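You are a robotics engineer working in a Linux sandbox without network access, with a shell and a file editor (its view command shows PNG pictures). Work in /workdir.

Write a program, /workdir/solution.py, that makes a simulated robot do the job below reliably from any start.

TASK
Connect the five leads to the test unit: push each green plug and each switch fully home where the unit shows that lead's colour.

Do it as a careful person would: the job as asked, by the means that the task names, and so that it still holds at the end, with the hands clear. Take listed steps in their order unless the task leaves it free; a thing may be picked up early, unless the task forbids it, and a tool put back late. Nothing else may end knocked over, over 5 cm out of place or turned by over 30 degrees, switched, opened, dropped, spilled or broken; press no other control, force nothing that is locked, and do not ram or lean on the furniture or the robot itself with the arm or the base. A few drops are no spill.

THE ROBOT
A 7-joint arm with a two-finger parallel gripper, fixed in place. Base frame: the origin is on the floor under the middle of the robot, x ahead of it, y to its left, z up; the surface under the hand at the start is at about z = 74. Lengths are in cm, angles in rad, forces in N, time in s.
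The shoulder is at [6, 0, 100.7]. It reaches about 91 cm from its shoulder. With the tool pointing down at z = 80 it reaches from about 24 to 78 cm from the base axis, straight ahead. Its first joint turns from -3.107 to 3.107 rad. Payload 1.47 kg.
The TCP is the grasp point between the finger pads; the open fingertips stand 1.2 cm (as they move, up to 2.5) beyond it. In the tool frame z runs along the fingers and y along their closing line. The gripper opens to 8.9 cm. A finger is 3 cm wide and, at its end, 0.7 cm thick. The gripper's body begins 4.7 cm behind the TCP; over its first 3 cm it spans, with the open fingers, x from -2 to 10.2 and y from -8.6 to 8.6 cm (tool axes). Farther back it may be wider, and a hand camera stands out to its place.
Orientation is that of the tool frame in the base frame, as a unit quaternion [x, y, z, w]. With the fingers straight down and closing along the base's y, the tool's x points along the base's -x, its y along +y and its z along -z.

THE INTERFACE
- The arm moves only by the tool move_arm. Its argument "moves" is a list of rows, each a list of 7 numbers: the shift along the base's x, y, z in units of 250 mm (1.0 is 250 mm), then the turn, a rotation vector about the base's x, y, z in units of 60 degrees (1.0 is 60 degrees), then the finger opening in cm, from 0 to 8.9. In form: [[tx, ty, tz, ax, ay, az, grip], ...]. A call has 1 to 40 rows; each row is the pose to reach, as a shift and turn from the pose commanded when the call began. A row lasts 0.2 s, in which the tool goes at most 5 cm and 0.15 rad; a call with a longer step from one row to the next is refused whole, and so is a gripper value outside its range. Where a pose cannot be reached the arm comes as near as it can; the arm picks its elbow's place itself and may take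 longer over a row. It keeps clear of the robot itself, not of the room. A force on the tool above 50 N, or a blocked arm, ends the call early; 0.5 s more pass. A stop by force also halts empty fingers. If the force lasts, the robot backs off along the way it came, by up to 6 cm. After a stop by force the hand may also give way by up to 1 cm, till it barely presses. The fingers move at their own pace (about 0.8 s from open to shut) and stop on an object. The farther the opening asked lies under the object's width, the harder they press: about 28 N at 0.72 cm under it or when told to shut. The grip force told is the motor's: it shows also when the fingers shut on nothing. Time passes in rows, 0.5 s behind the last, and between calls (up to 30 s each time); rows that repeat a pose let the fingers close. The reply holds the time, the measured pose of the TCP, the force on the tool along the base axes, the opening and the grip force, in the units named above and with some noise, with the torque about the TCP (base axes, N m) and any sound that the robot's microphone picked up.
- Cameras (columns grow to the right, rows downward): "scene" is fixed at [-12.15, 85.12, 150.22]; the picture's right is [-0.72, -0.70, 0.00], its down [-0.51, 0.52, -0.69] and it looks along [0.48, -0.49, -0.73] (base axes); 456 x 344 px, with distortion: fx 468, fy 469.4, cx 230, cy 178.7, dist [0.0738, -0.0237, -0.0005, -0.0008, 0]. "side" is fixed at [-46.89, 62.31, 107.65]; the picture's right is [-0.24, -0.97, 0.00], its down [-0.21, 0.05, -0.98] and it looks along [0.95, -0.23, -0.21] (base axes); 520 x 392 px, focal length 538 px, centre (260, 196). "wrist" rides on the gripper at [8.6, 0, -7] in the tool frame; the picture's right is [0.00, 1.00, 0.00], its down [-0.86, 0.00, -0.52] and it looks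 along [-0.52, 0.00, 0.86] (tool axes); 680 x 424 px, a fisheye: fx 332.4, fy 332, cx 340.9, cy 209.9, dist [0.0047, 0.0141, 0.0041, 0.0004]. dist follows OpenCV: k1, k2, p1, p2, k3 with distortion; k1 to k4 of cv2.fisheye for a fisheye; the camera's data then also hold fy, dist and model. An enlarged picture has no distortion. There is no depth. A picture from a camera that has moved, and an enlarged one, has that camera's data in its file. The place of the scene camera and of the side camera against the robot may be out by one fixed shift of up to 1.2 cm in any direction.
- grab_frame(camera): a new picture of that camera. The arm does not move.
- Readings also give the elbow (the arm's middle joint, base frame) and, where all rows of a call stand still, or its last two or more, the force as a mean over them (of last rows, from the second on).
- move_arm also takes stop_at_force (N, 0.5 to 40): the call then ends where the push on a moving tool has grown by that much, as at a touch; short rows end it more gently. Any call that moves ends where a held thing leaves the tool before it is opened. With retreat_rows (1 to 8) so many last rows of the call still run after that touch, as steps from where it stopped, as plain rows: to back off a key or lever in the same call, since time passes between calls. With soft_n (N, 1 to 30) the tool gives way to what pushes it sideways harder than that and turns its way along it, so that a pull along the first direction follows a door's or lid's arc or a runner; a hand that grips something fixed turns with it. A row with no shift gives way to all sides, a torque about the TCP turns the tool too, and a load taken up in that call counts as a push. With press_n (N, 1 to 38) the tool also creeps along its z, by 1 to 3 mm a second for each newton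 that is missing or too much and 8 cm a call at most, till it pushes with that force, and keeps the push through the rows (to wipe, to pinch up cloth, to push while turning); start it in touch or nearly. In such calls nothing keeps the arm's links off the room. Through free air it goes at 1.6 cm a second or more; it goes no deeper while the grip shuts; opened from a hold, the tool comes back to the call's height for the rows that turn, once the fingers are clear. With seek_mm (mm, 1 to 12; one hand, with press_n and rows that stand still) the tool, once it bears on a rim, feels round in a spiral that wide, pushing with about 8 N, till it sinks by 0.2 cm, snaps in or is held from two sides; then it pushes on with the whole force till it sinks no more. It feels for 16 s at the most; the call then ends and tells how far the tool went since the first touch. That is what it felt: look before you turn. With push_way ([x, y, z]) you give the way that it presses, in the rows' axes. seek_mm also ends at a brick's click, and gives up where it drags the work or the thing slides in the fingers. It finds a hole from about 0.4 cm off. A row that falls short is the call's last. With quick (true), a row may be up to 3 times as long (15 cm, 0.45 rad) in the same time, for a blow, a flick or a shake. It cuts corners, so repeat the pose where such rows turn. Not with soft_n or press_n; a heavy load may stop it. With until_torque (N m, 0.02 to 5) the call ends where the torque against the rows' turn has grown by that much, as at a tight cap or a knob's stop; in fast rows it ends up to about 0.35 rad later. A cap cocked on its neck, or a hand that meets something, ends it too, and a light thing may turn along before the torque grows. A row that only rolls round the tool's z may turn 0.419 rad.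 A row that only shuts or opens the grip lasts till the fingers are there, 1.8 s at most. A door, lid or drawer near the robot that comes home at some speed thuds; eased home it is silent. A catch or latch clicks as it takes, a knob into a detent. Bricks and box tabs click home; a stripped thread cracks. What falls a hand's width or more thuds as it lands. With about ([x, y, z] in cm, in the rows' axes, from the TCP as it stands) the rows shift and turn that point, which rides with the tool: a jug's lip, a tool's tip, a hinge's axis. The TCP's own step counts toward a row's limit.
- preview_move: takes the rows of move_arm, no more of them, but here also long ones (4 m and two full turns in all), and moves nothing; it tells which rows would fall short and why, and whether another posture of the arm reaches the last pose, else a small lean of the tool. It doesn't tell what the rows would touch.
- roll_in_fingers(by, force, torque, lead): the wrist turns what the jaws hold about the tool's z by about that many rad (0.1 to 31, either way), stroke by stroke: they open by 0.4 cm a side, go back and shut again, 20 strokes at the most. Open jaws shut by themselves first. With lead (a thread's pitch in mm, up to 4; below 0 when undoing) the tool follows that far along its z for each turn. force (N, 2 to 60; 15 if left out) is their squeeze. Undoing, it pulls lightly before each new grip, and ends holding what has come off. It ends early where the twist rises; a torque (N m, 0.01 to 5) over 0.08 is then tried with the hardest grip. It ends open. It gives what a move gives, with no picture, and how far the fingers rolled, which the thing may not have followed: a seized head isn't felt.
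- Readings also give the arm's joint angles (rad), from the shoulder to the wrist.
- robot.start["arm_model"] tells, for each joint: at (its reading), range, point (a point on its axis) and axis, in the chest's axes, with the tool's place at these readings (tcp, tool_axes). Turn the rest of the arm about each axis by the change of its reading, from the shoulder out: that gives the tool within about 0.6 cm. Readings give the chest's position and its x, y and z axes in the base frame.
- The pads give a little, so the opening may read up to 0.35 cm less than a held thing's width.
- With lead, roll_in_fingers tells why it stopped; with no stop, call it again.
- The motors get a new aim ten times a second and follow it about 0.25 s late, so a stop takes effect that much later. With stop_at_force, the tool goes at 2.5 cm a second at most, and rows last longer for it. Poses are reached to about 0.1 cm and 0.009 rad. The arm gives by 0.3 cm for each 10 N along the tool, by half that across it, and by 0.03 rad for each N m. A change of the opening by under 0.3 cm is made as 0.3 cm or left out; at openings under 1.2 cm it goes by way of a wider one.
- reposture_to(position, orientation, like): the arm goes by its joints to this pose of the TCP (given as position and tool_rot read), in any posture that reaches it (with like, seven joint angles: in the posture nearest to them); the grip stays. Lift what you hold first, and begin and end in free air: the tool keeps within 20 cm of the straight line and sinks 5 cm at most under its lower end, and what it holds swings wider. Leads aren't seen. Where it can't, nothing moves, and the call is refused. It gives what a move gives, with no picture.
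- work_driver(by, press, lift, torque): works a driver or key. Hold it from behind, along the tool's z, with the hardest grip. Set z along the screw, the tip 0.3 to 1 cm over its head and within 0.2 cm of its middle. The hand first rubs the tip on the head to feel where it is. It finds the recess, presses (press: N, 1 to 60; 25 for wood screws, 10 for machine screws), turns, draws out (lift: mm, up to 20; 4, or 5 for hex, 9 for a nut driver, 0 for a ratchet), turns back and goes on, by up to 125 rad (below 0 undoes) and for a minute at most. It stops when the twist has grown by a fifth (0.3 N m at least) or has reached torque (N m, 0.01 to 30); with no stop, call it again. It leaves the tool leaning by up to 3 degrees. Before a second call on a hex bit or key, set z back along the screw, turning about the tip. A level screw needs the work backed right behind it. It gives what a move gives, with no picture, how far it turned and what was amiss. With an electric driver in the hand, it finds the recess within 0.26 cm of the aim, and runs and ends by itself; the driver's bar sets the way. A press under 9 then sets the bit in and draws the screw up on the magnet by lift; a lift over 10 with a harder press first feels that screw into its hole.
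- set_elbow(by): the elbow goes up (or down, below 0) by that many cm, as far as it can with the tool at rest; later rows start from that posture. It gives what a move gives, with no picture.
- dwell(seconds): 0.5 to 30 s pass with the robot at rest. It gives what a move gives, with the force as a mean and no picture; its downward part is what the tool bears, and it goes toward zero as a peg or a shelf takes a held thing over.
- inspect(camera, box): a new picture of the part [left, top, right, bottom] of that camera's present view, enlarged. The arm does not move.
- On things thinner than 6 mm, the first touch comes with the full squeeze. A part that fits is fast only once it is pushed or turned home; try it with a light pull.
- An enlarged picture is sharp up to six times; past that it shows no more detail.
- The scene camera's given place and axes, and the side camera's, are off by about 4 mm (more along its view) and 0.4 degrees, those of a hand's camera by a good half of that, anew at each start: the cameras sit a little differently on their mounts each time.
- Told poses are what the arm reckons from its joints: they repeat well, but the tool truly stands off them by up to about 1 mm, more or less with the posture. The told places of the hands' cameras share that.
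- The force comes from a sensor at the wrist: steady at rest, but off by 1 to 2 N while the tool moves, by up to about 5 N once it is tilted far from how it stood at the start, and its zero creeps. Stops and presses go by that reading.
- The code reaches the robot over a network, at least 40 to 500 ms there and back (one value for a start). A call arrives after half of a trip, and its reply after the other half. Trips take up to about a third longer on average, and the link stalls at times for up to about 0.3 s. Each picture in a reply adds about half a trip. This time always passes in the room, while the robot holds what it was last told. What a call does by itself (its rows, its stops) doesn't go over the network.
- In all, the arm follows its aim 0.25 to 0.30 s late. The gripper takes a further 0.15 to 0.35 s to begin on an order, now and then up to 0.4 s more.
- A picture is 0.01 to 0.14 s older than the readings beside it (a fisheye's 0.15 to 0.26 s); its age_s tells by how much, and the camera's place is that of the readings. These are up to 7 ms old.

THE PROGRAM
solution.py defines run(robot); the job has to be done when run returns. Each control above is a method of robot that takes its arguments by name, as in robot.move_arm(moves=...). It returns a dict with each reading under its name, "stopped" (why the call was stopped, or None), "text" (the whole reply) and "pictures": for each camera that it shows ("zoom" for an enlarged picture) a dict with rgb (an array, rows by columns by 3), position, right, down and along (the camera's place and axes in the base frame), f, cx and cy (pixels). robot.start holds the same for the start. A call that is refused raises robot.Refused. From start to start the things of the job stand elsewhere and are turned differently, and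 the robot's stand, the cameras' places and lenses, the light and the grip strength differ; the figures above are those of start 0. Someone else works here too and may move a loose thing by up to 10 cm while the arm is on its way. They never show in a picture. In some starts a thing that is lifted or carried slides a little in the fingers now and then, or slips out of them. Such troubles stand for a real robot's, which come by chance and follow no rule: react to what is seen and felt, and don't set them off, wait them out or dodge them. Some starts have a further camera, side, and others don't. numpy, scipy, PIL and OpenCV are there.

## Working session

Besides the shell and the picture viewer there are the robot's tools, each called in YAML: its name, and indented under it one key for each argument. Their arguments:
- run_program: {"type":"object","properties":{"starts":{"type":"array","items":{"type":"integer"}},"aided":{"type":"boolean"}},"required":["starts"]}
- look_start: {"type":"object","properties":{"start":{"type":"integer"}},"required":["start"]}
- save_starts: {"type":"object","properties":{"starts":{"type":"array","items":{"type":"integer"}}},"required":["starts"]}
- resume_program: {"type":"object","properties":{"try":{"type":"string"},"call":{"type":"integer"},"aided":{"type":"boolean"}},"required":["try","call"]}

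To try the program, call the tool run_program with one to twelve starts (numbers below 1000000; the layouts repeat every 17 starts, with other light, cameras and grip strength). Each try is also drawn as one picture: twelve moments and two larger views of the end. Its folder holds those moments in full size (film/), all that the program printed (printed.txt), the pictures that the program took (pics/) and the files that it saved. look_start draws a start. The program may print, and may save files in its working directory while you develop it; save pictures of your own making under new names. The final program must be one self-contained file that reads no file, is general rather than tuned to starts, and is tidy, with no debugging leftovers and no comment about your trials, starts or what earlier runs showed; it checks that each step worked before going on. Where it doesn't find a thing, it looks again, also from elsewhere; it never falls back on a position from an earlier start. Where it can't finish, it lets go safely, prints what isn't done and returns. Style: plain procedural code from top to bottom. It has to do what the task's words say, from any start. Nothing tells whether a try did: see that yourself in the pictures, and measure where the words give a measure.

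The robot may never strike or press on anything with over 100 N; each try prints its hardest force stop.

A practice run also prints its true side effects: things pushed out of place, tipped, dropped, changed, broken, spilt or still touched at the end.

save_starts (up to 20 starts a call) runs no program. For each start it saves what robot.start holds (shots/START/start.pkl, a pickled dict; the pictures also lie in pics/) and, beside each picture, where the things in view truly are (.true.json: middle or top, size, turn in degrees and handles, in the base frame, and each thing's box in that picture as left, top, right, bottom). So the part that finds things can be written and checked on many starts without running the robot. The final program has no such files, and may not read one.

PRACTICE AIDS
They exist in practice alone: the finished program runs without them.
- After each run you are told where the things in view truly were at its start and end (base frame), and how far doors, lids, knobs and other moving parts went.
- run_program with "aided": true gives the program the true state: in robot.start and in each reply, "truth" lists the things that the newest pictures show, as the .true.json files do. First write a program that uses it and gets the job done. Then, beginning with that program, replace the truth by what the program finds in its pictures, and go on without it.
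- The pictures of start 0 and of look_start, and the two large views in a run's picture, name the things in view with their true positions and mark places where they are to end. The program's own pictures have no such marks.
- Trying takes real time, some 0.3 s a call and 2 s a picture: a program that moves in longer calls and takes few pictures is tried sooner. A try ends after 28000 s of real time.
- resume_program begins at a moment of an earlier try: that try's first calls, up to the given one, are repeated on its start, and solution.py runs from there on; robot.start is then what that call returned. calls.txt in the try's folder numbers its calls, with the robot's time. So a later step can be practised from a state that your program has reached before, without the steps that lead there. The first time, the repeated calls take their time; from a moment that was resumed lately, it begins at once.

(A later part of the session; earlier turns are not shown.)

```bash
cd /workdir; cat src/f_chart.py src/g_find.py
```

```text
# Charts: what a picture shows at each place of the table, as seen from above in the unit's frame

def cells(points):
    """The column and row in a chart of points in the unit's frame."""
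    return (np.asarray(points)[..., 1::-1] - CHART_CORNER[::-1]) / CHART_STEP


def chart_points():
    places = CHART_CORNER + CHART_STEP * np.moveaxis(np.indices(CHART_SHAPE), 0, -1)
    return np.dstack([places, np.full(CHART_SHAPE, CHART_LEVEL)])


def read_chart(chart, points):
    column, row = np.moveaxis(np.round(cells(points)).astype(int), -1, 0)
    return chart[np.clip(row, 0, chart.shape[0] - 1), np.clip(column, 0, chart.shape[1] - 1)]


def shadow(parts, place, eye):
    """The cells of a chart that a model hides from the eye."""
    mask = np.zeros(CHART_SHAPE, np.uint8)
    for part in parts:
        rays = apply(place, part['corners']) - eye
        outline = cells(eye + rays * (CHART_LEVEL - eye[2]) / np.minimum(rays[:, 2:], -1.0))
        cv2.fillConvexPoly(mask, cv2.convexHull(np.round(outline).astype(np.int32)), 1)
    return mask > 0


def disc(radius):
    size = 2 * round(radius / CHART_STEP) + 1
    return cv2.getStructuringElement(cv2.MORPH_ELLIPSE, (size, size))


def grown(mask, radius):
    return cv2.dilate(mask.astype(np.uint8), disc(radius)) > 0


def cleaned(mask):
    return cv2.morphologyEx(mask.astype(np.uint8), cv2.MORPH_OPEN, np.ones((3, 3))) > 0


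def distances_from(mask):
    return np.minimum(CHART_STEP * cv2.distanceTransform((~mask).astype(np.uint8), cv2.DIST_L2, 5), 100)


def eye_of(job, view):
    return apply(inverse(job['unit']), view['pose'][:3, 3])


def make_chart(job, view):
    """For each cell, the index in SHADES of what the picture shows there."""
    pixels = project(view, apply(job['unit'], chart_points()))
    eye = eye_of(job, view)
    tool = inverse(job['unit']) @ view['pose'] @ inverse(job['camera'] @ job['mount'])
    seen = in_picture(view, pixels) & ~shadow([UNIT_BODY], np.eye(4), eye) & ~shadow(OPEN_FINGERS, tool, eye)
    rgb = balance(sample(view['rgb'], pixels), table_colour(job, view))
    rgb[~seen] = PAINT['table']
    looks = cv2.GaussianBlur(features(rgb), (0, 0), 0.6)
    around = features(cv2.medianBlur(np.clip(rgb, 0, 255).astype(np.uint8), 45))
    lighter = looks[..., 0] - around[..., 0]
    chart = np.full(CHART_SHAPE, SHADES.index('table'), np.uint8)
    chart[lighter < -0.15] = SHADES.index('dark')
    chart[lighter > 0.06] = SHADES.index('white')
    names = ('red', 'orange', 'yellow', 'blue', 'green')
    hue = looks[..., 1:] - features(PAINT['table'])[1:]
    coloured = np.linalg.norm(hue, axis=-1) > 0.2
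    chart[coloured] = np.array([SHADES.index(name) for name in names])[nearest_hue(looks[coloured], names)]
    large_things = coloured & (np.linalg.norm(around[..., 1:] - features(PAINT['table'])[1:], axis=-1) > 0.3)
    chart[~seen | grown(cv2.erode(large_things.astype(np.uint8), disc(1.3)), 2.7)] = SHADES.index('unseen')
    return chart


def patch(xs, ys):
    """Points that fill a rectangle and its mirror image."""
    x, y = np.meshgrid(*(np.linspace(*span, 2 + int((span[1] - span[0]) / 0.3)) for span in (xs, ys)))
    return np.c_[np.r_[x.flat, x.flat], np.r_[y.flat, -y.ravel()]]


def turned(points, yaw):
    """Points in the plane, turned by each of some angles."""
    c, s = np.cos(yaw)[..., None], np.sin(yaw)[..., None]
    return np.stack([c * points[:, 0] - s * points[:, 1], s * points[:, 0] + c * points[:, 1]], -1)


def cell_places(mask, every=2):
    return CHART_CORNER + CHART_STEP * every * np.argwhere(mask[::every, ::every])


def shows(chart, *shades):
    return np.isin(chart, [SHADES.index(shade) for shade in shades])


def likeness(chart, end, seeds, anchor, yaws):
    """How much a chart looks like a connector (0 to 1) with its anchor at each of some seeds and yaws."""
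    lead = shows(chart, end[1])
    if end[0] == 'plug':
        core = shows(chart, 'green')
        marks = [(core, patch((-0.9, -0.2), (0.1, 0.35)), 1),
                 (core, patch((-1.75, -1.0), (0.45, 0.5)), 0.5),
                 (lead, patch((-2.55, -2.15), (0.05, 0.25)), 2),
                 (lead, patch((-6.1, -5.7), (0.0, 0.15)), 1.5),
                 (shows(chart, 'white', 'dark', 'table'), patch((-5.1, -3.1), (0.1, 0.4)), 0.5)]
        beside = patch((0.4, 0.5), (0.1, 0.4))
    else:
        core = lead
        marks = [(shows(chart, 'dark'), patch((-0.6, -0.25), (0.15, 0.8)), 1),
                 (lead, patch((-1.35, -1.0), (0.6, 1.05)), 1.5),
                 (lead, patch((-3.2, -1.2), (0.15, 0.65)), 2),
                 (lead, patch((-4.1, -3.5), (0.0, 0.12)), 0.5)]
        beside = np.vstack([patch((-4.6, -2.2), (1.3, 1.4)), patch((-5.2, -4.0), (0.7, 0.9)),
                            patch((-0.4, -0.1), (0.2, 1.0))])

    def share(mask, points):
        return read_chart(mask, seeds[:, None, None] + turned(points - (anchor, 0), yaws)).mean(-1)

    score = np.average([share(mask, points) for mask, points, _ in marks], 0, [weight for _, _, weight in marks])
    return score - 0.6 * share(core, beside)


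def spot_connector(chart, end, where):
    """The pose in the unit's frame at which a chart looks most like a connector, and how much.

    All plugs have the same green head, so one that suits another lead's colour better is marked down.
    """
    kind, colour = end
    core, anchor = (shows(chart, 'green'), -0.9) if kind == 'plug' else (shows(chart, colour), -1.9)
    seeds = cell_places((cv2.blur(core.astype(np.float32), (9, 9)) > 0.55) & where)
    if not len(seeds):
        return None, 0.0
    yaws = np.arange(48) * 2 * np.pi / 48
    score = likeness(chart, end, seeds, anchor, yaws)
    if kind == 'plug':
        rivals = np.max([likeness(chart, (kind, other), seeds, anchor, yaws).max(1)
                         for other in COLOURS if other != colour], 0)
        near = np.linalg.norm(seeds[:, None] - seeds, axis=2) < 0.7
        score -= np.maximum((near * rivals).max(1) - (near * score.max(1)).max(1), 0)[:, None]
    seed, k = np.unravel_index(np.argmax(score), score.shape)
    return pose((*seeds[seed], KINDS[kind]['lying'] - SOCKET_HEIGHT), yaws[k]) @ pose((-anchor, 0, 0)), score[seed, k]


def around_point(point, radius):
    mask = np.zeros(CHART_SHAPE, np.uint8)
    return cv2.circle(mask, [int(v) for v in cells(point)], round(radius / CHART_STEP), 1, -1) > 0


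def along_line(points, radius):
    mask = np.zeros(CHART_SHAPE, np.uint8)
    return grown(cv2.polylines(mask, [np.round(cells(points)).astype(np.int32)], False, 1), radius)


def trace_cable(chart, colour, tail, steps):
    """Follows a lead's cable backward from a connector's tail. Returns points 0.5 cm apart."""
    worth = shows(chart, colour) + 0.3 * shows(chart, 'dark') + 0.15 * shows(chart, *COLOURS)
    worth = cv2.GaussianBlur(worth.astype(np.float32), (0, 0), 1.5)
    bends = np.linspace(-0.36, 0.36, 7)
    paths, headings, scores = tail[None, None, :2, 3], np.array([angles(tail)[0] + math.pi]), np.zeros(1)
    for _ in range(steps):
        parent = np.repeat(np.arange(len(paths)), len(bends))
        headings = (headings[:, None] + bends).ravel()
        points = paths[parent, -1] + 0.5 * np.c_[np.cos(headings), np.sin(headings)]
        scores = (scores[:, None] - 2.0 * bends ** 2).ravel() + read_chart(worth, points)
        order = np.argsort(-scores)
        _, first = np.unique(np.round(np.c_[points, headings][order] / 0.12), axis=0, return_index=True)
        keep = order[np.sort(first)[:150]]
        paths = np.concatenate([paths[parent[keep]], points[keep, None]], 1)
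        headings, scores = headings[keep], scores[keep]
    return paths[0]
# Finding the connectors. An end is a pair of kind and colour; its place is its pose in the unit's frame.

def partner(end):
    return ('switch' if end[0] == 'plug' else 'plug'), end[1]


def name_of(end):
    return f"the {end[1]} lead's {end[0]}"


def home_place(job, end):
    return pose((KINDS[end[0]]['depth'], job['sockets'][end], 0))


def missing(job, end):
    return end not in job['loose'] and end not in job['depths']


def grip_point(end, place):
    return apply(place, (KINDS[end[0]]['grip'], 0, 0))


def footprint(end, place):
    return shadow(connector_model(*end)[:-1], place, place[:3, 3] + (0, 0, 1000))


def other_connectors(job, end):
    mask = np.zeros(CHART_SHAPE, bool)
    for other, place in job['loose'].items():
        if other != end:
            mask |= footprint(other, place)
    return mask


def cable_of(job, chart, end, place, steps):
    """The line from a connector's nose along its cable, as far as it lies on the table."""
    chart = np.where(other_connectors(job, end), SHADES.index('dark'), chart)
    tail = place @ pose((-KINDS[end[0]]['length'], 0, 0))
    cable = trace_cable(chart, end[1], tail, steps)
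    on_table = np.logical_and.accumulate(cable[:, 0] > TABLE_EDGE)
    return np.vstack([np.linspace(place[:2, 3], tail[:2, 3], 10), cable[1:][on_table[1:]]])


def view_from(job, point, height, yaw):
    """Takes the camera over a point of the unit's frame, or as near to that as leaves the arm room to fold.

    Near the base the hand leans less, so that the camera looks farther back; it goes ahead to make up for that.
    """
    point, yaw = apply(job['unit'], point), job['yaw'] + yaw
    pitch = np.clip((np.linalg.norm(point[:2]) - 30) / 30, 0.05, 0.3)
    point[:2] += height * math.tan(0.3 - pitch) * heading(yaw)
    rise(job)
    job['opening'] = FULL_OPENING
    go_over(job, within_reach(job, hand_for_view(job, point, height, yaw, pitch)))


def socket_seen(job, view, end):
    """The pose of a socket's mouth, measured from the labels above it."""
    y = job['sockets'][end]
    near = [label for label, place in zip(job['labels'], SOCKET_PLACES) if abs(place - y) < 8]
    unit, share = fit(view, near, job['unit'], (0.3, 0.3, 0.3, 0.003, 0.002, 0.003), (0.4, 0.3, 0.2, 0.1, 0.1),
                      'top', pivot=(0, y, 0))
    return pose(apply(unit if share > 0.5 else job['unit'], (0, y, 0)), job['yaw'])


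def depth_in_socket(job, view, end):
    """How deep a connector is seen to sit in its socket, or None if it isn't there."""
    mouth = job['unit'] @ pose((0, job['sockets'][end], 0))
    parts = connector_model(*end, sleeve=None) + [block(None, (0, 1), 4, 2)]
    home, proud = (fit(view, parts, mouth @ pose((depth, 0, 0)), (0.4, 0.1, 0.05, 0.01, 0.02, 0.02),
                       (0.3, 0.2, 0.1, 0.1), pivot=(-1, 0, 0)) for depth in (KINDS[end[0]]['depth'], 0.3))
    place, share = proud if proud[1] > home[1] + 0.05 else home
    marks = [apply(place, grid(xs, (-0.15, 0.16), z, 0.1)) for xs, z in KINDS[end[0]]['marks']]
    coloured = sum(paint_at(job, view, mark, COLOURS + ('table', 'black')) == end[1] for mark in marks)
    job['dev'].append('%s%s %.2f %d' % (end[1][0], end[0][0], share, coloured))  # dev
    there = coloured > 0 and share > 0.15 if end in job['snapped'] else coloured > 1 and share > 0.3
    return apply(inverse(mouth), place[:3, 3])[0] if there else None


def open_table(job, eye):
    """The cells of a chart that lie on the table and aren't hidden from the eye by a connector in its socket."""
    mask = chart_points()[..., 0] > TABLE_EDGE - 0.5
    for end in job['depths']:
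        mask &= ~grown(shadow(connector_model(*end), home_place(job, end), eye), 0.3)
    return mask


def survey_table(job, spots):
    """Looks down from above some spots and notes which connectors are in their sockets and where the others lie."""
    if apply(inverse(job['unit']), here(job)[:3, 3])[1] < 0:
        spots = spots[::-1]
    views = []
    for x, y in spots:
        view_from(job, (x, y, -SOCKET_HEIGHT), 26, 0)
        views.append(look(job))
    eyes = np.array([eye_of(job, view) for view in views])
    job['dev'] = []  # dev
    job['depths'] = {}
    for end, y in job['sockets'].items():
        depth = depth_in_socket(job, views[np.argmin(np.linalg.norm(eyes - (-5, y, 0), axis=1))], end)
        if depth is not None:
            job['depths'][end] = depth
    charts = [make_chart(job, view) for view in views]
    distances = [np.linalg.norm(chart_points() - eye, axis=-1) + 1000 * shows(chart, 'unseen')
                 for chart, eye in zip(charts, eyes)]
    job['chart'] = np.choose(np.argmin(distances, 0), charts)
    job['loose'] = {}
    scores = {}
    for chart, eye, distance in zip(charts, eyes, distances):
        where = (distance < 42) & open_table(job, eye)
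        for end in job['sockets']:
            if end in job['depths']:
                continue
            place, score = spot_connector(chart, end, where & ~job['looked in vain'][end])
            if score > 0.55:
                score -= 0.01 * read_chart(distance, place[:3, 3])
                if score > scores.get(end, 0):
                    scores[end], job['loose'][end] = score, place
    job['cables'] = {end: cable_of(job, job['chart'], end, place, 44) for end, place in job['loose'].items()}
    dev_survey(job, views, scores)  # dev


def resting(end, rough, pitch, roll):
    """A rough place, tipped and rolled, with the connector's lowest corner on the table."""
    place = rough @ pose((-1.5, 0, 0), pitch=pitch, roll=roll) @ pose((1.5, 0, 0))
    lowest = min(apply(place, part['corners'])[:, 2].min() for part in connector_model(*end)[:-1])
    return pose((0, 0, -SOCKET_HEIGHT - lowest)) @ place


def measure_loose(job, view, end, rough):
    """The place of a loose connector in an enlarged picture, and the share of its edges that were found there."""
    parts = connector_model(*end)
    best, found = -np.inf, None
    for pitch, roll in TILTS:
        reach, slack = (0.6, 1) if pitch == 0 else (1.0, 2)
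        start = shift_onto_edges(view, parts, job['unit'] @ resting(end, rough, pitch, roll), reach)
        place, share = fit(view, parts, start, (0.5, 0.5, 0.2 * slack, 0.2 * slack, 0.1 * slack, 0.15 * slack),
                           (0.4, 0.3, 0.2, 0.1, 0.06, 0.06), pivot=(-2.5, 0, 0))
        edges = len(visible_edges(parts, apply(inverse(place), view['pose'][:3, 3]), 'table')[0])
        score = share + 0.15 * math.log(max(edges, 1))
        if score > best:
            best, found = score, (inverse(job['unit']) @ place, share)
        if (pitch, roll) == (0, 0) and share > 0.93:
            break
    return found


def examine(job, end):
    """Looks closely at a loose connector. Returns its place and a chart of its surroundings, or None if it is gone."""
    rough = job['loose'][end]
    middle = grip_point(end, rough)
    view_from(job, middle, 19.5, np.clip(angles(rough)[0], -1.9, 1.9))
    view = look(job)
    chart, eye = make_chart(job, view), eye_of(job, view)
    where = around_point(middle, 12) & open_table(job, eye) & ~job['looked in vain'][end]
    rough, score = spot_connector(chart, end, where)
    if score < 0.5:
        return None
    close = look(job, apply(job['unit'] @ rough, (-KINDS[end[0]]['length'] / 2, 0, 0)), 4.5)
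    place, share = measure_loose(job, close, end, rough)
    dev_close(job, end, view, close, place, score, share)  # dev
    if share < 0.6 or abs(angles(place)[2]) > MOST_ROLL:
        aside = math.copysign(9, -rough[1, 3] * rough[1, 1])
        view_from(job, apply(rough, (-3, aside, 0)), 19.5, np.clip(angles(rough)[0], -1.9, 1.9))
        close = look(job, apply(job['unit'] @ rough, (-KINDS[end[0]]['length'] / 2, 0, 0)), 4.5)
        again = measure_loose(job, close, end, rough)
        dev_close(job, end, view, close, again[0], score, again[1])  # dev
        if again[1] > min(share, 0.9 if end[0] == 'plug' else 0.75):
            place, share = again
    if share < 0.35 and score < 0.7:
        return None
    return {'place': place if share >= 0.35 else rough, 'sure': share >= 0.35, 'chart': chart, 'eye': eye}
```

```bash
cd /workdir; cat src/h_plan.py; cat src/x_dev.py src/y_slip.py
```

```text
# Choosing what to take next, where to hold it and where to lay it

def cable_when_home(job, colour):
    """The bow that a lead's cable will make on the table once both its ends are home."""
    a, b = (apply(home_place(job, (kind, colour)), (-KINDS[kind]['length'], 0, 0))[:2] for kind in KINDS)
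    t = np.linspace(0, 1, 60)[:, None]
    for bow in range(30, 0, -1):
        pulls = (0.9 * a + 0.1 * b - (bow, 0), 0.1 * a + 0.9 * b - (bow, 0))
        path = (1 - t) ** 3 * a + 3 * t * (1 - t) * ((1 - t) * pulls[0] + t * pulls[1]) + t ** 3 * b
        if np.linalg.norm(np.diff(path, axis=0), axis=1).sum() < CABLE_LENGTH:
            break
    return path


def lead_mask(job, colour):
    """The cells that a lead covers."""
    mask = np.zeros(CHART_SHAPE, bool)
    for end in itertools.product(KINDS, [colour]):
        if end in job['loose']:
            mask |= along_line(job['cables'][end], 0.2) | footprint(end, job['loose'][end])
        elif end in job['depths']:
            mask |= cleaned(shows(job['chart'], colour)) & (chart_points()[..., 0] > -28)
    return mask


def other_leads(job, colour):
    return np.any([lead_mask(job, other) for other in COLOURS if other != colour], 0)


def crossings(job, colour):
    """The points where a loose lead meets other leads."""
    line = np.vstack([job['cables'][end] for end in job['loose'] if end[1] == colour])
    return line[read_chart(grown(other_leads(job, colour), 0.3), line)]


def overlap(job, path, end):
    """How far a loose connector has to go back for a cable along this path to stay off it and off its own cable."""
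    behind = np.arange(26.0)
    line = apply(job['loose'][end], np.outer(-behind, (1, 0, 0)))[:, :2]
    near = np.linalg.norm(line[:, None] - path, axis=2).min(1) < CABLE_GAP
    return behind[near].max() + 1 if near.any() else 0.0


def side_of(job, end):
    """1 if an end's socket is to the left of its partner's, else -1."""
    return np.sign(job['sockets'][end] - job['sockets'][partner(end)])


def is_stray(job, end):
    """Whether a lead's other end is nowhere to be seen, as when it hangs over the table's edge."""
    return missing(job, partner(end)) and job['turns'][end] < 4


def choose_step(job, ends):
    """The connector to work on next, and the paths of the cables it has to make way for (none if it is to go home).

    A lead that is begun is finished first, and a stray one is fetched. A lead caught under another is hard to get out,
    so the leads go in the order that needs the least making way, and what the next one would cover is moved before.
    """
    urgent = [end for end in ends if partner(end) in job['depths']] or [end for end in ends if is_stray(job, end)]
    if urgent:
        return min(urgent, key=lambda end: job['tries'][end]), []
    colours = sorted({colour for _, colour in ends})
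    paths = {colour: cable_when_home(job, colour) for colour in colours}
    overlaps = {(colour, end): overlap(job, paths[colour], end) for colour in colours for end in ends}
    weights = np.array([2 if len(crossings(job, colour)) else 1 for _, colour in ends])

    def earlier(order, end):
        return order[:order.index(end[1])]

    def trouble(order):
        shifts = np.array([max((overlaps[colour, end] for colour in earlier(order, end)), default=0) for end in ends])
        return weights @ ((shifts > 0) + shifts ** 2 / 200) + job['tries']['plug', order[0]]

    order = min(itertools.permutations(colours), key=trouble)
    in_the_way = [end for end in ends if end[1] != order[0] and overlaps[order[0], end] and job['shifts'][end] < 3]
    debug('    order', ''.join(colour[0] for colour in order), trouble(order), *['%s %d' % (tag(end), overlaps[order[0], end]) for end in in_the_way])
    if in_the_way:
        end = max(in_the_way, key=lambda end: overlaps[order[0], end])
        return end, [paths[colour] for colour in earlier(order, end)]
    plug, switch = ('plug', order[0]), ('switch', order[0])
    stuck = switch in ends and job['tries'][plug] - job['turns'][plug] >= 3 * (job['tries'][switch] + 1)
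    return (switch if stuck or plug not in ends else plug), []


def tall_things(job):
    mask = shadow([UNIT_BODY], np.eye(4), np.array([0, 0, 1000.0]))
    for end in job['depths']:
        mask |= footprint(end, home_place(job, end))
    return mask


def area_in(mask, place, xs, half_width):
    points = apply(place, grid(xs, (-half_width, half_width), 0, CHART_STEP))
    return read_chart(mask, points).sum() * CHART_STEP ** 2


def list_holds(job, end, seen):
    """Places where the fingers could take a lead, from the connector's own grip backward along the cable.

    Each has its pose, height and distance behind the nose, the opening it needs and the area of what is in the way.
    On a connector the fingers stay above cables that lie beside it; on a cable they go down to the table.
    """
    kind, colour = end
    size, place, chart = KINDS[kind], seen['place'], seen['chart']
    line = cable_of(job, chart, end, place, 36)
    lengths = np.r_[0, np.cumsum(np.linalg.norm(np.diff(line, axis=0), axis=1))]
    outline = shadow(connector_model(*end)[:-1], place, seen['eye'])
    own = shows(chart, colour) & (grown(outline, 0.35) | along_line(line, 0.5))
    if kind == 'plug':
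        own &= ~shadow([block(None, (-5.2, -3.1), 1.2, 0.6)], place, seen['eye'])
        own |= shows(chart, 'green', 'white') & grown(outline, 0.35)
    cables = cleaned(shows(chart, *COLOURS) & ~own)
    on_top = cables & ~grown(~outline, 0.2)
    solids, tall = other_connectors(job, end), tall_things(job)
    holds = []
    for behind in np.arange(-size['grip'], max(lengths[-1] - 1.5, 4), 0.5):
        spanned = (behind - 1.5, behind, behind + 1.5)
        front, middle, back = np.array([np.interp(spanned, lengths, axis) for axis in line.T]).T
        hold = pose((*(front + 2 * middle + back) / 4, -SOCKET_HEIGHT), math.atan2(*(front - back)[::-1]))
        on_body = behind < size['length'] + 0.8
        opening = BODY_OPENING if on_body else CABLE_OPENING
        clutter = area_in(solids | (on_top if on_body else cables), hold, (-1.7, 1.7), opening / 2 + 0.75)
        height = max(GRIP_HEIGHT, apply(place, (-behind, 0, 0))[2] + SOCKET_HEIGHT - 0.9) if on_body else GRIP_HEIGHT
        clutter += area_in(tall, hold, (-1.9, 1.9), opening / 2 + 2)
        clutter += max(-room_from_wall(job, hand_at(job, hold, 0)), 0)
        clutter += sum(np.linalg.norm(hold[:2, 3] - spot) < 1.2 for spot in job['failed holds'][end]) * 0.05
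        cost = clutter + 0.03 * area_in(cables | solids, hold, (-2, 2), opening / 2 + 1.2) + 0.015 * behind
        if not holds:
            clutter += area_in(on_top, hold, (1.7, behind), 1.2)
        if on_body or area_in(own, hold, (-1.5, 1.5), 0.4) > 0.3:
            holds.append({'pose': hold, 'height': height, 'behind': behind, 'opening': opening,
                          'clutter': clutter, 'cost': cost})
    job['dev'] = (cables, on_top, line)  # dev
    return holds


def choose_resting_place(job, end, hold, paths):
    """Where to draw a hold to, so that the connector trails out onto a clear part of the table, behind some paths."""
    tall = tall_things(job)
    room = distances_from(tall | other_connectors(job, end) | cleaned(shows(job['chart'], 'unseen')))
    cables = other_leads(job, end[1])
    if partner(end) in job['loose']:
        cables |= along_line(job['cables'][partner(end)][:40], 0.2)
    room_from_cables = distances_from(cables)
    bows = np.zeros(CHART_SHAPE, np.uint8)
    for path in paths:
        cv2.fillPoly(bows, [np.round(cells(path)).astype(np.int32)], 1)
    room_behind_bows = distances_from(bows > 0) - distances_from(bows == 0)
    best, choice = -np.inf, None
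    for turn, distance in itertools.product(np.linspace(-1.4, 1.4, 29), range(4, 26)):
        goal = hold['pose'] @ pose(yaw=turn) @ pose((-distance, 0, 0))
        x, y = goal[:2, 3]
        body = apply(goal, [(hold['behind'] - behind, 0, 0) for behind in (0, 1.5, 3, 4.5, 6)])
        way = np.linspace(hold['pose'][:3, 3], goal[:3, 3], 2 * distance)
        score = min(read_chart(room, body[1:4]).min(), 3.5) + min(read_chart(room, goal[:3, 3]), 2.5)
        score += 0.5 * min(read_chart(room_from_cables, body).min(), 2.5)
        score -= 0.3 * (read_chart(room_from_cables, way) < 0.25).sum()
        score -= 2 * max(CABLE_GAP + 1.5 - read_chart(room_behind_bows, body).min(), 0)
        score -= 0.08 * distance + abs(turn) + 2 * turn ** 2 + 1.5 * max(abs(angles(goal)[0]) - 0.8, 0)
        score -= 2 * (max(WORK_AREA[0] - x, 0) + max(x + 8, 0) + max(abs(y) - WORK_AREA[1], 0))
        score -= 2 * max(NEAREST - np.linalg.norm(apply(job['unit'], goal[:3, 3])[:2]), 0)
        score -= 5 * read_chart(tall, way).any()
        if partner(end) in job['depths']:
            span = apply(home_place(job, partner(end)), (-10, 0, 0))[:2] - apply(goal, (-4, 0, 0))[:2]
            score -= max(hold['behind'] + np.linalg.norm(span) + 7 - CABLE_LENGTH, 0)
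        if score > best:
            best, choice = score, goal
    return choice


def choose_turning_place(job, end, roll):
    """A clear place near the hand to set a connector down, facing the unit, with room to lean against its roll."""
    room = distances_from(tall_things(job) | other_connectors(job, end))
    room_from_cables = distances_from(other_leads(job, end[1]))
    spots = grid((-25, -18), (WALL + (34 if roll < 0 else 20), 24), -SOCKET_HEIGHT, 1).reshape(-1, 3)
    bodies = spots[:, None] + np.outer((3.5, 1.5, 0, -2), (1, 0, 0))
    score = read_chart(room, bodies).min(1).clip(0, 6) + read_chart(room_from_cables, bodies).min(1).clip(0, 2)
    score -= 0.2 * np.linalg.norm((spots - apply(inverse(job['unit']), here(job)[:3, 3]))[:, :2], axis=1)
    if partner(end) in job['depths']:
        span = spots - (6, 0, 0) - apply(home_place(job, partner(end)), (-10, 0, 0))
        score -= 2 * (np.linalg.norm(span, axis=1) + 14 - CABLE_LENGTH).clip(0)
    return pose(spots[np.argmax(score)])


def hand_at(job, hold, height):
    """The tool's pose with the middle of its fingertips at a height above a pose in the unit's frame."""
    place = job['unit'] @ hold
    yaw, _, roll = angles(place)
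    return hand((*place[:2, 3], job['table'] + height), yaw, 0.06, roll) @ pose((0, -job['centre'], -FINGER_REACH))


def choose_laying_way(job, end, roll):
    """Poses and heights along an arc that lay a hanging lead down and bring its held end in front of its socket.

    The way begins flat, so that the hanging connector tips onto its underside as it meets the table. If the held one
    is rolled, the hand has to begin turned against the way by as much, and ends on the side that its wrist allows.
    """
    side, reach = (np.sign(roll), 8) if roll else (side_of(job, end), abs(job['sockets'][end]))
    solids = [footprint(other, place) for other, place in job['loose'].items() if other[1] != end[1]]
    room = distances_from(np.any(solids + [tall_things(job), cleaned(shows(job['chart'], 'unseen'))], 0))
    room_from_cables = distances_from(other_leads(job, end[1]))
    heights = {0: HANGING_LENGTH + 2, 4: HANGING_LENGTH - 3, 8: 27, 10: 17, 12: CARRY_HEIGHT + 1}
    arcs = itertools.product(np.linspace(1.2, 2.4, 7), np.linspace(0.3, 1.8, 6), (-12, -15, -18), (-4, 0, 4, 8, 12))
    best, choice = -np.inf, None
    for first, last, x, aside in arcs:
        yaws = side * np.linspace(first, last, 13)
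        points = np.cumsum([2.8 * heading(yaw) for yaw in yaws], 0)
        points += (x, side * (reach + aside)) - points[-1]
        facing = yaws - roll * np.linspace(2, 0, 13).clip(0, 1)
        stops = points + HANGING_BEHIND * (heading(facing) - heading(yaws)).T
        way = [(pose((*stops[k], -SOCKET_HEIGHT), facing[k]), height) for k, height in heights.items()]
        tools = [hand_at(job, *stop) for stop in way]
        wrist_roll = math.atan2(*(tools[0][1::-1, 3] - job['shoulder'][1::-1])) - job['yaw'] - facing[0]
        landing = points[0] + np.outer((-7, -4, -1), heading(yaws[0]))
        score = min(read_chart(room, landing).min(), 4) + 0.7 * min(read_chart(room_from_cables, landing).min(), 2.5)
        score += 0.5 * min(read_chart(room, points).min(), 2)
        score -= 0.1 * abs(aside) + 0.5 * abs(first - 1.9) + 0.3 * abs(last - 0.9)
        score -= max(np.linalg.norm(within_reach(job, tool)[:3, 3] - tool[:3, 3]) for tool in tools)
        score -= 10 * max(abs(wrist_roll) - 2.75, 0) + max(landing[:, 0].max() + 9, 0)
        score -= max(WORK_AREA[0] - points[:, 0].min(), 0) + max(abs(points[:, 1]).max() - 26, 0)
        if score > best:
            best, choice = score, way
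    return choice


import pickle
np.set_printoptions(precision=2, suppress=True, linewidth=200)
DEV = {'n': 0, 'out': [], 'names': {}, 'log': open('log.txt', 'w') if __name__ != '__main__' else None}
def debug(*a):
    print(*[round(float(v), 2) if isinstance(v, float) else v for v in a], file=DEV['log'], flush=True)

def tag(end): return end[1][0].upper() + end[0][0]

def say(job, what):
    r = job['reading']
    extra = [l for l in r['text'].split('\n') if l.startswith(('heard', 'the tool went'))]
    debug('   ', what, r['time_s'], apply(inverse(job['unit']), r['position']), 'F', r['wrist_force'], 'w', r['gripper_width'], (r['stopped'] or '')[15:55], *extra)

def slim(v): return dict({k: x for k, x in v.items() if k not in ('features', 'rgb')}, file=DEV['names'][id(v['rgb'])])

def dev_begin(job):
    robot = job['robot']
    class Spy:
        Refused = robot.Refused; start = robot.start
        def __getattr__(self, name):
            def call(**k):
                r = getattr(robot, name)(**k); DEV['calls'] = DEV.get('calls', 0) + 1
                for cam, p in r.get('pictures', {}).items(): DEV['names'][id(p['rgb'])] = '%03d_%s' % (DEV['calls'], cam)
                for l in r.get('text', '').split('\n'):
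                    if (l.startswith('heard') and 'snap' not in l) or 'left the tool' in l: debug('    !!', DEV['calls'], l[:90])
                return r
            return call
    job['robot'] = Spy()

def dev_survey(job, views, scores):
    DEV['n'] += 1
    DEV['out'].append(('survey', DEV['n'], [slim(v) for v in views], dict(job['loose']), dict(job['depths'])))
    dev_end(job)
    debug('#%d call %d t %.0f' % (DEV['n'], DEV.get('calls', 0), job['reading']['time_s']), 'in:', ' '.join('%s %.2f' % (tag(e), d) for e, d in job['depths'].items()), '| lost:', [tag(e) for e in job['sockets'] if e not in job['depths'] and e not in job['loose']])
    debug('    seat', ' | '.join(job['dev']))
    debug('    loose', ' '.join('%s(%.0f %.0f %.0f° %.2f)' % (tag(e), *grip_point(e, P)[:2], math.degrees(angles(P)[0]), scores[e]) for e, P in job['loose'].items()))

def dev_close(job, end, view, close, place, score, share):
    DEV['out'].append(('close', DEV['n'], end, slim(view), slim(close), place))
    debug('  ', tag(end), 'score', score, 'share', share, grip_point(end, place), np.degrees(angles(place)))

def dev_hold(job, end, hold, goal):
    DEV['out'].append(('hold', DEV['n'], end, hold, goal, [np.packbits(m) for m in job['dev'][:2]], job['dev'][2]))
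    debug('   ', 'CONNECT' if goal is None else 'DRAW', tag(end), 'call', DEV.get('calls', 0), 'behind', hold['behind'], 'clutter', hold['clutter'], *(() if goal is None else ('to', goal[:2, 3], math.degrees(angles(goal)[0]))))

def dev_way(job, way):
    DEV['out'].append(('way', DEV['n'], way))
    debug('    LIFT', *['(%.0f %.0f %.0f°)' % (*P[:2, 3], math.degrees(angles(P)[0])) for P, _ in way])

def dev_look(job):
    job['robot'].grab_frame(camera='scene')
    DEV['out'].append(('hang', DEV['n'], DEV['calls'], slim(look(job)), here(job)))

def dev_end(job):
    keep = {k: job[k] for k in ('unit', 'sockets', 'camera', 'mount', 'yaw', 'table', 'labels', 'centre', 'shoulder') if k in job}
    pickle.dump((keep, DEV['out']), open('out.pkl', 'wb'))
import sys
true_carry = carry
SLIP = {'done': set(), 'rng': None}
def carry(job, stops):
    f = sys._getframe(1); names = [f.f_code.co_name, f.f_back.f_code.co_name]
    if SLIP['rng'] is None: SLIP['rng'] = np.random.default_rng(int(abs(job['unit'][0, 3]) * 1e4))
    rng = SLIP['rng']
    if 'bring_to_socket' in names and len(stops) > 3:
        end = f.f_locals['end']
        if end not in SLIP['done'] and rng.random() < (0.25 if end[0] == 'plug' else 0.5):
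            SLIP['done'].add(end)
            k = int(rng.integers(2, len(stops) + 1))
            if not true_carry(job, stops[:k]): return False
            debug('    !! SLIP at', tag(end), 'h%.0f' % stops[k - 1][1])
            set_opening(job, 3.0); set_opening(job, 0.0)
            return False
    return true_carry(job, stops)
```

```bash
cd /workdir; cat src/i_act.py
```

```text
# Taking, moving and pushing home

def heard(job, sound):
    return any(sound in line for line in job['reading']['text'].splitlines() if line.startswith('heard'))


def holding(job):
    return job['reading']['gripper_width'] > 0.04


def fingertips(job):
    """The pose in the unit's frame of the middle of the fingertips."""
    return inverse(job['unit']) @ here(job) @ pose((0, job['centre'], FINGER_REACH)) @ hand((0, 0, 0))


def let_go(job):
    set_opening(job, WORK_OPENING)
    rise(job)


def carry(job, stops):
    """Takes the fingertips through some poses and heights. Returns False if the lead held them back or slipped out."""
    for place, height in stops:
        target = within_reach(job, hand_at(job, place, height))
        if not move(job, target, 0.6, hold=0, stop_at_force=MOST_PULL) or not holding(job):
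            say(job, '!! stopped')  # dev
            return False
    return True


def take(job, hold):
    """Brings the fingers down on both sides of a hold and shuts them. Returns False if they got nothing.

    Fingers that shut on top of a round connector would squeeze it away, so they shut only when all the way down.
    """
    high, above, down = (hand_at(job, hold['pose'], hold['height'] + more) for more in (7.5, 2, 0))
    job['opening'] = hold['opening']
    go_over(job, hand_at(job, hold['pose'], TRAVEL_HEIGHT + 2))
    move(job, high)
    if not move(job, above, 0.5, stop_at_force=5):
        return False
    move_exactly(job, above)
    move(job, down, 0.3, stop_at_force=4)
    say(job, 'down')  # dev
    if distance_to(job, down) > 0.5 or here(job)[2, 3] - down[2, 3] > 0.25:
        return False
    if hold['opening'] == CABLE_OPENING and job['reading']['stopped'] is None:
        move(job, hand_at(job, hold['pose'], -0.25), 0.06, stop_at_force=2.5)
        say(job, 'touch')  # dev
    set_opening(job, 0.0)
    say(job, 'grip')  # dev
    if not holding(job):
        move(job, above, 0.3)
    return holding(job)


def lay_down(job, place):
    """Lowers what the fingers hold onto the table at a pose in the unit's frame and lets go."""
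    move(job, hand_at(job, place, GRIP_HEIGHT), 0.4, stop_at_force=4)
    let_go(job)


def draw_clear(job, end, holds, paths):
    """Draws a connector backward, by its body or its cable, out of what crowds it.

    One that has snagged before is taken farther back and raised, so that it slips out nose down.
    """
    snagged = job['snags'][end] > 1
    hold = min(holds, key=lambda hold: hold['cost'] + 0.04 * snagged * abs(hold['behind'] - 11))
    goal = choose_resting_place(job, end, hold, paths)
    dev_hold(job, end, hold, goal)  # dev
    if not take(job, hold):
        job['failed holds'][end] += [hold['pose'][:2, 3]] * 4
        let_go(job)
        return
    first, last = (7, 7) if snagged else (0.8, 1.6)
    if carry(job, [(hold['pose'] @ pose((-2, 0, 0)), hold['height'] + first), (goal, hold['height'] + last)]):
        job['snags'][end] = 0
    else:
        job['snags'][end] += 2
        job['failed holds'][end].append(hold['pose'][:2, 3])
    lay_down(job, fingertips(job))


def put_back(job, end, start):
    """Lays a connector that couldn't be carried back where it was taken, unless it has slipped out."""
    if holding(job):
        job['snags'][end] += 1
        move(job, hand_at(job, start, CARRY_HEIGHT), 2)
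        lay_down(job, start)


def set_down_upright(job, end, roll):
    """Lets go of the held connector at a clear place. Returns False if it couldn't be carried there.

    A rolled one slides off the hand, which leans far against the roll; the cable's twist turns it the rest of the way.
    """
    spot = choose_turning_place(job, end, roll)
    leaning = spot @ pose(roll=-np.sign(roll) * LEAN)
    debug('    SETDOWN', tag(end), roll, spot[:2, 3])
    if not carry(job, [(spot, CARRY_HEIGHT + 1), (leaning, CARRY_HEIGHT + 1)]):
        return False
    move(job, hand_at(job, leaning, 3.3 if roll else GRIP_HEIGHT), 0.3, stop_at_force=3)
    set_opening(job, WORK_OPENING)
    move(job, here(job) @ pose((0, 0, -5)), 0.6)
    rise(job)
    return True


def turning(place, yaw, height):
    """Stops that turn the hand on the spot to a yaw, by way of facing the unit."""
    return [(pose(place[:3, 3], between), height) for between in np.linspace(angles(place)[0], yaw, 3)[1:]]


def lift_out(job, end, start, roll=0.0):
    """Lifts a lead by one end till it hangs free of the others, and lays it down on top of them, toward its socket.

    An end that hangs from the table would hook under its edge, so such a lead is lifted beyond that, beside the base.
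    """
    meets = crossings(job, end[1])
    spot = np.clip(meets.mean(0) if len(meets) else job['cables'][end][-1], (-27, -26), (-9, 26))
    way = choose_laying_way(job, end, roll)
    dev_way(job, way)  # dev
    base = inverse(job['unit'])[1, 3]
    hanging = missing(job, partner(end))
    first = np.array([TABLE_EDGE - 3.5, base + math.copysign(26, spot[1] - base)]) if hanging else spot
    halfway, above, over = (pose((*at, 0), angles(start)[0]) for at in ((start[:2, 3] + first) / 2, first, spot))
    yaw = angles(way[0][0])[0]
    rising = [(start, 3), (halfway, 10), (above, 19), (above, 32), (above, HANGING_LENGTH + 3)]
    rising += turning(over, yaw, HANGING_LENGTH + 4) + [(pose(over[:3, 3], yaw), HANGING_LENGTH + 11)]
    if not carry(job, rising):
        return holding(job) and not hanging and carry(job, way[-2:])
    straighten(job)
    dev_look(job)  # dev
    carry(job, [(way[0][0], HANGING_LENGTH + 6)])
    straighten(job)
    return carry(job, way)


def set_right(job, end, hold, roll, whole_lead):
    """Takes a connector and sets it down upright, after laying the whole lead out anew if that is asked for.

    Which way round the cable of one on its back is twisted can't be seen, so both ways are tried in turn.
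    """
    dev_hold(job, end, hold, hold['pose'])  # dev
    debug('    SETRIGHT', tag(end), roll, whole_lead)
    job['turns'][end] += 1
    if abs(roll) > ON_ITS_BACK:
        roll = math.pi * (-1) ** job['turns'][end]
    else:
        roll = math.copysign(math.pi / 2, roll) if abs(roll) > MOST_ROLL else 0.0
    if not take(job, hold):
        job['failed holds'][end] += [hold['pose'][:2, 3]] * 2
        let_go(job)
        return
    lifted = lift_out(job, end, hold['pose'], roll) if whole_lead else carry(job, [(hold['pose'], CARRY_HEIGHT + 1)])
    if not (lifted and set_down_upright(job, end, roll)):
        put_back(job, end, hold['pose'])


def measure_held(job, end, held):
    """Where the connector sits in the fingers, as its pose in the tool's frame, or None if it isn't seen there."""
    guess = here(job) @ held
    view = look(job, apply(guess, (-1.5, 0, 0)), 2.6)
    parts = connector_model(*end, sleeve=None)
    place, share = guess, 0.0
    for pitch in (0, 0.2, -0.2):
        start = shift_onto_edges(view, parts, guess @ pose((-3, 0, 0), pitch=pitch) @ pose((3, 0, 0)), 1.0)
        found = fit(view, parts, start, (0.3, 0.2, 0.2, 0.1, 0.1, 0.03), (0.3, 0.2, 0.15, 0.1, 0.06, 0.05),
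                    pivot=(-3, 0, 0))
        if found[1] > share + 0.03:
            place, share = found
    debug('    held', share, apply(inverse(guess), place[:3, 3]), np.degrees(angles(inverse(guess) @ place)))
    return inverse(here(job)) @ place if share > 0.6 else None


def push_home(job, end, mouth, held):
    """Pushes the held connector in by small steps, giving way sideways. Returns True if it snapped in.

    The snap may come a little short of the stop, so the push goes on until it has grown well beyond that.
    """
    axes = mouth[:3, :3]
    rest = np.array(job['reading']['wrist_force'])
    line = here(job)[:3, 3]
    force, snapped, enough = np.zeros(3), False, MOST_PUSH
    log = []  # dev
    for _ in range(28):
        aside = axes.T @ (here(job)[:3, 3] - line)
        give = np.clip(aside + force / 50, -0.2, 0.2) - aside
        move(job, pose(axes @ (0.22, give[1], give[2])) @ here(job))
        force = axes.T @ (job['reading']['wrist_force'] - rest)
        push, depth = -force[0], apply(inverse(mouth), (here(job) @ held)[:3, 3])[0]
        log.append('(%.2f|%.0f %.0f %.0f%s)' % (depth, *force, ' S' if heard(job, 'snap') else ''))  # dev
        if heard(job, 'snap'):
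            snapped, enough = True, min(enough, push + SEATING_PUSH)
        blocked = push > 30 and depth < 0.1
        if blocked or push > enough or depth > KINDS[end[0]]['depth'] + 0.7:
            break
    debug('    push', *log)
    for _ in range(4):
        force = job['reading']['wrist_force'] - rest
        if np.linalg.norm(force) < 2:
            break
        move(job, pose(force / 26) @ here(job))
    return snapped


def bring_to_socket(job, end, start):
    """Carries the held connector to the front of its socket. Returns False if the lead snagged or slipped out.

    A lead's second end goes by a high arc, which lifts its cable off whatever that lies on.
    """
    y, yaw = job['sockets'][end], angles(start)[0]
    if partner(end) not in job['depths']:
        carried = lift_out(job, end, start)
    elif job['snags'][end]:
        carried = carry(job, [(start, CARRY_HEIGHT + 3), (pose((-6, y, 0)), CARRY_HEIGHT + 3)])
    else:
        peak = np.array([-14, (2 * y + job['sockets'][partner(end)]) / 3, 0])
        carried = carry(job, [(start, 3), (pose((start[:3, 3] + peak) / 2, 0.8 * yaw), 14),
                              (pose(peak, 0.5 * yaw), 28), (pose((-8, y, 0)), 15)])
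    return carried and carry(job, [(pose((-6, y, 0)), CARRY_HEIGHT)])


def insert(job, end, held):
    """Lines the held connector up with its socket by sight and pushes it home. Returns True if it snapped in."""
    mouth = job['unit'] @ pose((0, job['sockets'][end], 0))
    for lower in (0, 0.15, -0.15, 0.3):
        move(job, mouth @ pose((-2, 0, 3)) @ inverse(held), 1.5)
        held = measure_held(job, end, held)
        if held is None:
            break
        job['centre'] = grip_point(end, held)[1]
        mouth = socket_seen(job, look(job), end)
        job['table'] = mouth[2, 3] - SOCKET_HEIGHT
        move(job, mouth @ pose((-1.0, 0, -lower)) @ inverse(held), 1.5)
        if not move_exactly(job, mouth @ pose((-0.35, 0, -lower)) @ inverse(held)):
            break
        if push_home(job, end, mouth, held):
            return True
        move(job, mouth @ pose((-1.5, 0, 0)) @ inverse(held), 0.5)
    return False


def connect(job, end, place, hold):
    """Takes a connector by its grip, carries it to its socket and pushes it home."""
    dev_hold(job, end, hold, None)  # dev
    taken = take(job, hold) and abs(job['reading']['gripper_width'] - KINDS[end[0]]['width']) < 0.25
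    if not taken or fingertips(job)[2, 3] + SOCKET_HEIGHT > hold['height'] + 0.25:
        job['failed holds'][end] += [hold['pose'][:2, 3]] * 2
        let_go(job)
        return
    held = inverse(here(job)) @ job['unit'] @ place
    if not bring_to_socket(job, end, hold['pose']):
        put_back(job, end, hold['pose'])
    elif insert(job, end, held):
        job['snapped'].add(end)
        let_go(job)
    else:
        behind = pose((-20, job['sockets'][end], 0))
        carry(job, [(behind, CARRY_HEIGHT)])
        lay_down(job, behind)


def press_again(job, end):
    """Pushes a connector home that stands proud of its socket."""
    y, size = job['sockets'][end], KINDS[end[0]]
    view_from(job, (0, y, 0), 18, 0)
    view = look(job)
    mouth, depth = socket_seen(job, view, end), depth_in_socket(job, view, end)
    debug('    PROUD', tag(end), job['depths'][end], depth)
    if depth is None or depth > LEAST_DEPTH:
        return
    if take(job, {'pose': pose((depth + size['grip'], y, 0)), 'height': SOCKET_HEIGHT - 0.3, 'opening': BODY_OPENING}):
        push_home(job, end, mouth, inverse(here(job)) @ mouth @ pose((depth, 0, 0)))
    let_go(job)


def fetch_by_cable(job, end):
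    """Hauls in a connector that isn't to be seen, by the cable that comes from its partner's socket."""
    y = job['sockets'][partner(end)]
    view_from(job, (-18, y, -SOCKET_HEIGHT), 26, 0)
    view = look(job)
    seen = {'place': home_place(job, partner(end)), 'chart': make_chart(job, view), 'eye': eye_of(job, view)}
    holds = [hold for hold in list_holds(job, partner(end), seen) if hold['behind'] > 16]
    if holds and take(job, hold := min(holds, key=lambda hold: hold['clutter'] - 0.02 * hold['behind'])):
        dev_hold(job, end, hold, hold['pose'])  # dev
        goal = pose((-14, y + 4 * side_of(job, partner(end)), 0), angles(hold['pose'])[0])
        carry(job, [(hold['pose'], 4), (goal, 10), (goal, 3)])
        lay_down(job, fingertips(job))
    let_go(job)


def work_on(job, end, paths):
    """One step for a loose connector: connects it if it lies well for that, else brings it into a better position.

    A lead goes in plug first. Taken by its switch, it is only laid out anew, for the sake of its plug.
    """
    seen = examine(job, end)
    if seen is None:
        job['looked in vain'][end] |= around_point(grip_point(end, job['loose'][end]), 3)
        return
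    job['looked in vain'].clear()
    job['loose'][end] = seen['place']
    _, pitch, roll = angles(seen['place'])
    holds = list_holds(job, end, seen)
    first_end = partner(end) not in job['depths']
    if is_stray(job, end):
        set_right(job, end, min(holds, key=lambda hold: hold['cost']), roll, whole_lead=True)
    elif paths or job['snags'][end] > 1 or holds[0]['clutter'] > 0.08 or abs(pitch) > MOST_PITCH or not seen['sure']:
        draw_clear(job, end, holds, paths)
    elif first_end and end[0] == 'switch':
        set_right(job, end, holds[0], roll, whole_lead=True)
    elif abs(roll) > MOST_ROLL:
        set_right(job, end, holds[0], roll, whole_lead=first_end and job['turns'][end] % 3 == 2)
    else:
        connect(job, end, seen['place'], holds[0])


def next_step(job):
    """Looks the table over and does the one thing that is due. Returns False if there is nothing left to try."""
    survey_table(job, SURVEY_SPOTS)
    if len(job['depths']) + len(job['loose']) < len(job['sockets']):
        survey_table(job, SEARCH_SPOTS)
    left = [end for end in job['sockets'] if job['tries'][end] < MOST_TRIES]
    loose = [end for end in left if end in job['loose']]
    proud = [end for end in left if job['depths'].get(end, 1) < LEAST_DEPTH]
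    hidden = [end for end in left if missing(job, end) and partner(end) in job['depths']]
    if proud:
        job['tries'][proud[0]] += 3
        press_again(job, proud[0])
    elif loose:
        end, paths = choose_step(job, loose)
        job['shifts' if paths else 'tries'][end] += 1
        work_on(job, end, paths)
    elif hidden:
        job['tries'][hidden[0]] += 2
        job['looked in vain'].clear()
        fetch_by_cable(job, hidden[0])
    return bool(proud or loose or hidden)


def new_job(robot):
    """All that the program knows and remembers, in one dict."""
    start = robot.start
    wrist = start['pictures'].get('wrist') or robot.grab_frame(camera='wrist')['pictures']['wrist']
    return {'robot': robot, 'reading': start, 'opening': FULL_OPENING, 'table': SURFACE, 'lens': make_view(wrist),
            'camera': inverse(tool_pose(start)) @ camera_pose(wrist), 'mount': np.eye(4), 'centre': 0.0,
            'shoulder': np.add(start['chest position'], start['arm_model']['point'][0]),
            'depths': {}, 'snapped': set(), 'failed holds': collections.defaultdict(list),
            'looked in vain': collections.defaultdict(lambda: np.zeros(CHART_SHAPE, bool)),
            **{count: collections.Counter() for count in ('tries', 'shifts', 'snags', 'turns')}}


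def run(robot):
    job = new_job(robot)
    dev_begin(job)  # dev
    if not survey_unit(job):
        print('Nothing is connected: the test unit could not be made out.')
        return
    try:
        for _ in range(MOST_STEPS):
            if not next_step(job):
                break
        else:
            survey_table(job, SURVEY_SPOTS)
    except robot.Refused as refusal:
        print('The robot refused a move:', refusal)
        if job['opening'] == 0:
            lay_down(job, fingertips(job))
        rise(job)
    dev_end(job)  # dev
    undone = [name_of(end) for end in job['sockets'] if job['depths'].get(end, 0) < LEAST_DEPTH]
    print('Not pushed home: ' + ', '.join(undone) if undone else 'All five leads are connected.')
```

```bash
cd /workdir; cat lg.sh sm.sh; ls runs | tail -30; W=190 ./lg.sh 038_start129 1 7
```

```text
#!/bin/bash
# lg.sh RUN from to
awk -v a=${2:-1} -v b=${3:-99} '/^#/{n=substr($1,2)+0} n>=a && n<=b' runs/$1/log.txt | grep -v "^    seat\|^    push\|^    down\|^    touch\|^    held\|^    loose" | sed 's/  */ /g' | cut -c1-${W:-170}
#!/bin/bash
# sm.sh RUNNUMBER : one line of events per start
python3 - "$@" <<'P'
import sys,glob,re
for f in sorted(sum((glob.glob('runs/%s*/log.txt'%a) for a in sys.argv[1:]),[]),key=lambda f:(f[5:8],int(f.split('start')[1].split('/')[0]))):
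    out=[];n=0
    for l in open(f):
        t=l.split()
        if l.startswith('#'):
            n=int(t[0][1:]); lost=re.search(r'lost: \[(.*)\]',l).group(1).replace("'",'').replace(', ','')
            if lost: out.append('%d:lost(%s)'%(n,lost))
        elif t[0]=='CONNECT': out.append(t[1])
        elif t[0]=='DRAW': out.append('d'+t[1])
        elif t[0]=='!!': out.append('%d:!%s'%(n,t[1] if t[1]=='stopped' else ' '.join(t[2:5])))
        elif t[0]=='SETRIGHT': out[-1]='%s%s'%('LAY' if t[3]=='True' else 'TURN',t[1])
        elif t[0] in('leaning','PROUD'): out.append('%d:%s'%(n,t[0]))
        elif t[0]=='push' and ' S)' not in l: out.append('%d:nosnap'%n)
        elif t[0]=='held' and float(t[1])<0.75: out.append('%d:held%s'%(n,t[1]))
        elif len(t)>4 and t[1]=='score':
            a=[float(x) for x in re.findall(r'-?\d+\.?\d*',l.split('] [')[1])]
            if float(t[4])<0.7 or abs(a[1])>15 or abs(a[2])>20: out.append('%d:(%s s%s p%.0f r%.0f)'%(n,t[0],t[4],a[1],a[2]))
    print(f.split('/')[1][:3],f.split('start')[1].split('/')[0],'[%d]'%n,' '.join(out)[:1500])
P
029_start104
029_start105
029_start107
029_start108
029_start109
029_start110
029_start111
029_start112
030_start124
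030_start125
030_start126
030_start127
030_start128
030_start129
030_start130
030_start131
030_start132
030_start133
030_start134
030_start135
031_start129
032_start129
033_start6
034_start6
035_start6
036_start6
037_start10
037_start12
037_start6
038_start129
#1 call 14 t 450 in: Op 0.78 Os 0.81 | lost: ['Bp', 'Bs']
 straighten [ 1.01 -0.16 0.43 2.47 -0.21 0.58 0.82] [ 1.32 -0.15 0.12 2.47 -0.29 0.59 0.89] 0.04
 straighten [ 0.69 -0.3 -0.44 2.6 0.05 0.55 -0.57] [ 0.39 -0.27 -0.13 2.59 0.22 0.56 -0.69] 0.03
#2 call 32 t 478 in: Op 0.78 Os 0.77 | lost: ['Bs']
 straighten [ 0.6 -0.26 0.72 2.7 -0.15 0.47 1.05] [ 1.04 -0.2 0.25 2.69 -0.39 0.5 1.24] 0.07
 Bp score 1.0 share 0.91 [-26.72 10.25 -3.18] [-24.25 -3.18 89.89]
 Bp score 1.0 share 0.86 [-26.71 10.23 -3.22] [-24.42 -3.51 167.66]
 DRAW Bp call 38 behind 3.6 clutter 0.0 to [-26.72 10.25] -24.25
 SETRIGHT Bp 1.57 True
 grip 510.6 [-26.8 10.31 -1. ] F [0.2, 0.3, 0.0] w 1.41 
 LIFT (-22 -28 -10°) (-20 -18 -19°) (-16 -6 1°) (-14 1 26°) (-12 8 52°)
 straighten [ 0.68 0.19 -0.54 0.98 0.13 1.95 -0.41] [ 0.27 0.16 -0.01 0.98 0.02 1.95 -0.35] 0.02
 SETDOWN Bp 1.57 [-19. 2.]
#3 call 75 t 626 in: Op 0.81 Os 0.78 | lost: []
 order wrby 3.0 Bp 10
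 Bp score 0.98 share 0.99 [-18.7 -0.61 -3.27] [ 32.27 0.18 179.6 ]
 Bp score 0.98 share 0.89 [-18.7 -0.59 -3.3 ] [ 31.92 0.17 178.91]
 DRAW Bp call 80 behind 3.6 clutter 0.0 to [-28.68 -1.25] 3.63
 grip 653.2 [-18.84 -0.74 -1.01] F [0.9, 0.4, -0.4] w 1.41 
#4 call 99 t 674 in: Op 0.79 Os 0.77 | lost: []
 order wrby 0.0
 Wp score 0.99 share 1.0 [-17.76 15.49 -3.25] [-0.74 -0.17 -0.07]
 CONNECT Wp call 102 behind 3.6 clutter 0.0
 grip 693.9 [-17.88 15.43 -1.13] F [0.4, 0.7, -0.2] w 1.41 
 LIFT (-26 -18 115°) (-27 -7 82°) (-22 3 50°) (-17 6 33°) (-12 8 17°)
 !! SLIP at Wp h47
 !! 116 heard: thud
#5 call 123 t 739 in: Op 0.79 Os 0.80 | lost: ['Wp']
 straighten [ 0.88 -0.18 0.56 2.47 -0.16 0.59 0.78] [ 1.32 -0.15 0.12 2.46 -0.29 0.61 0.88] 0.04
#6 call 140 t 766 in: Op 0.80 Os 0.83 | lost: []
 order rwby 0.0
 Rp score 0.98 share 1.0 [-8.09 11.22 -3.27] [-2.27 -0.11 0.38]
 CONNECT Rp call 143 behind 3.6 clutter 0.0
 grip 790.7 [-8.24 11.27 -1.04] F [0.2, 0.4, -0.1] w 1.41 
 LIFT (-21 -9 92°) (-21 2 84°) (-19 13 76°) (-17 18 73°) (-15 24 69°)
 !! SLIP at Rp h47
 !! 158 heard: thud
#7 call 165 t 835 in: Op 0.78 Os 0.79 | lost: ['Rs']
 straighten [ 0.93 -0.17 0.51 2.47 -0.18 0.59 0.8 ] [ 1.33 -0.15 0.11 2.46 -0.3 0.6 0.88] 0.02
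```

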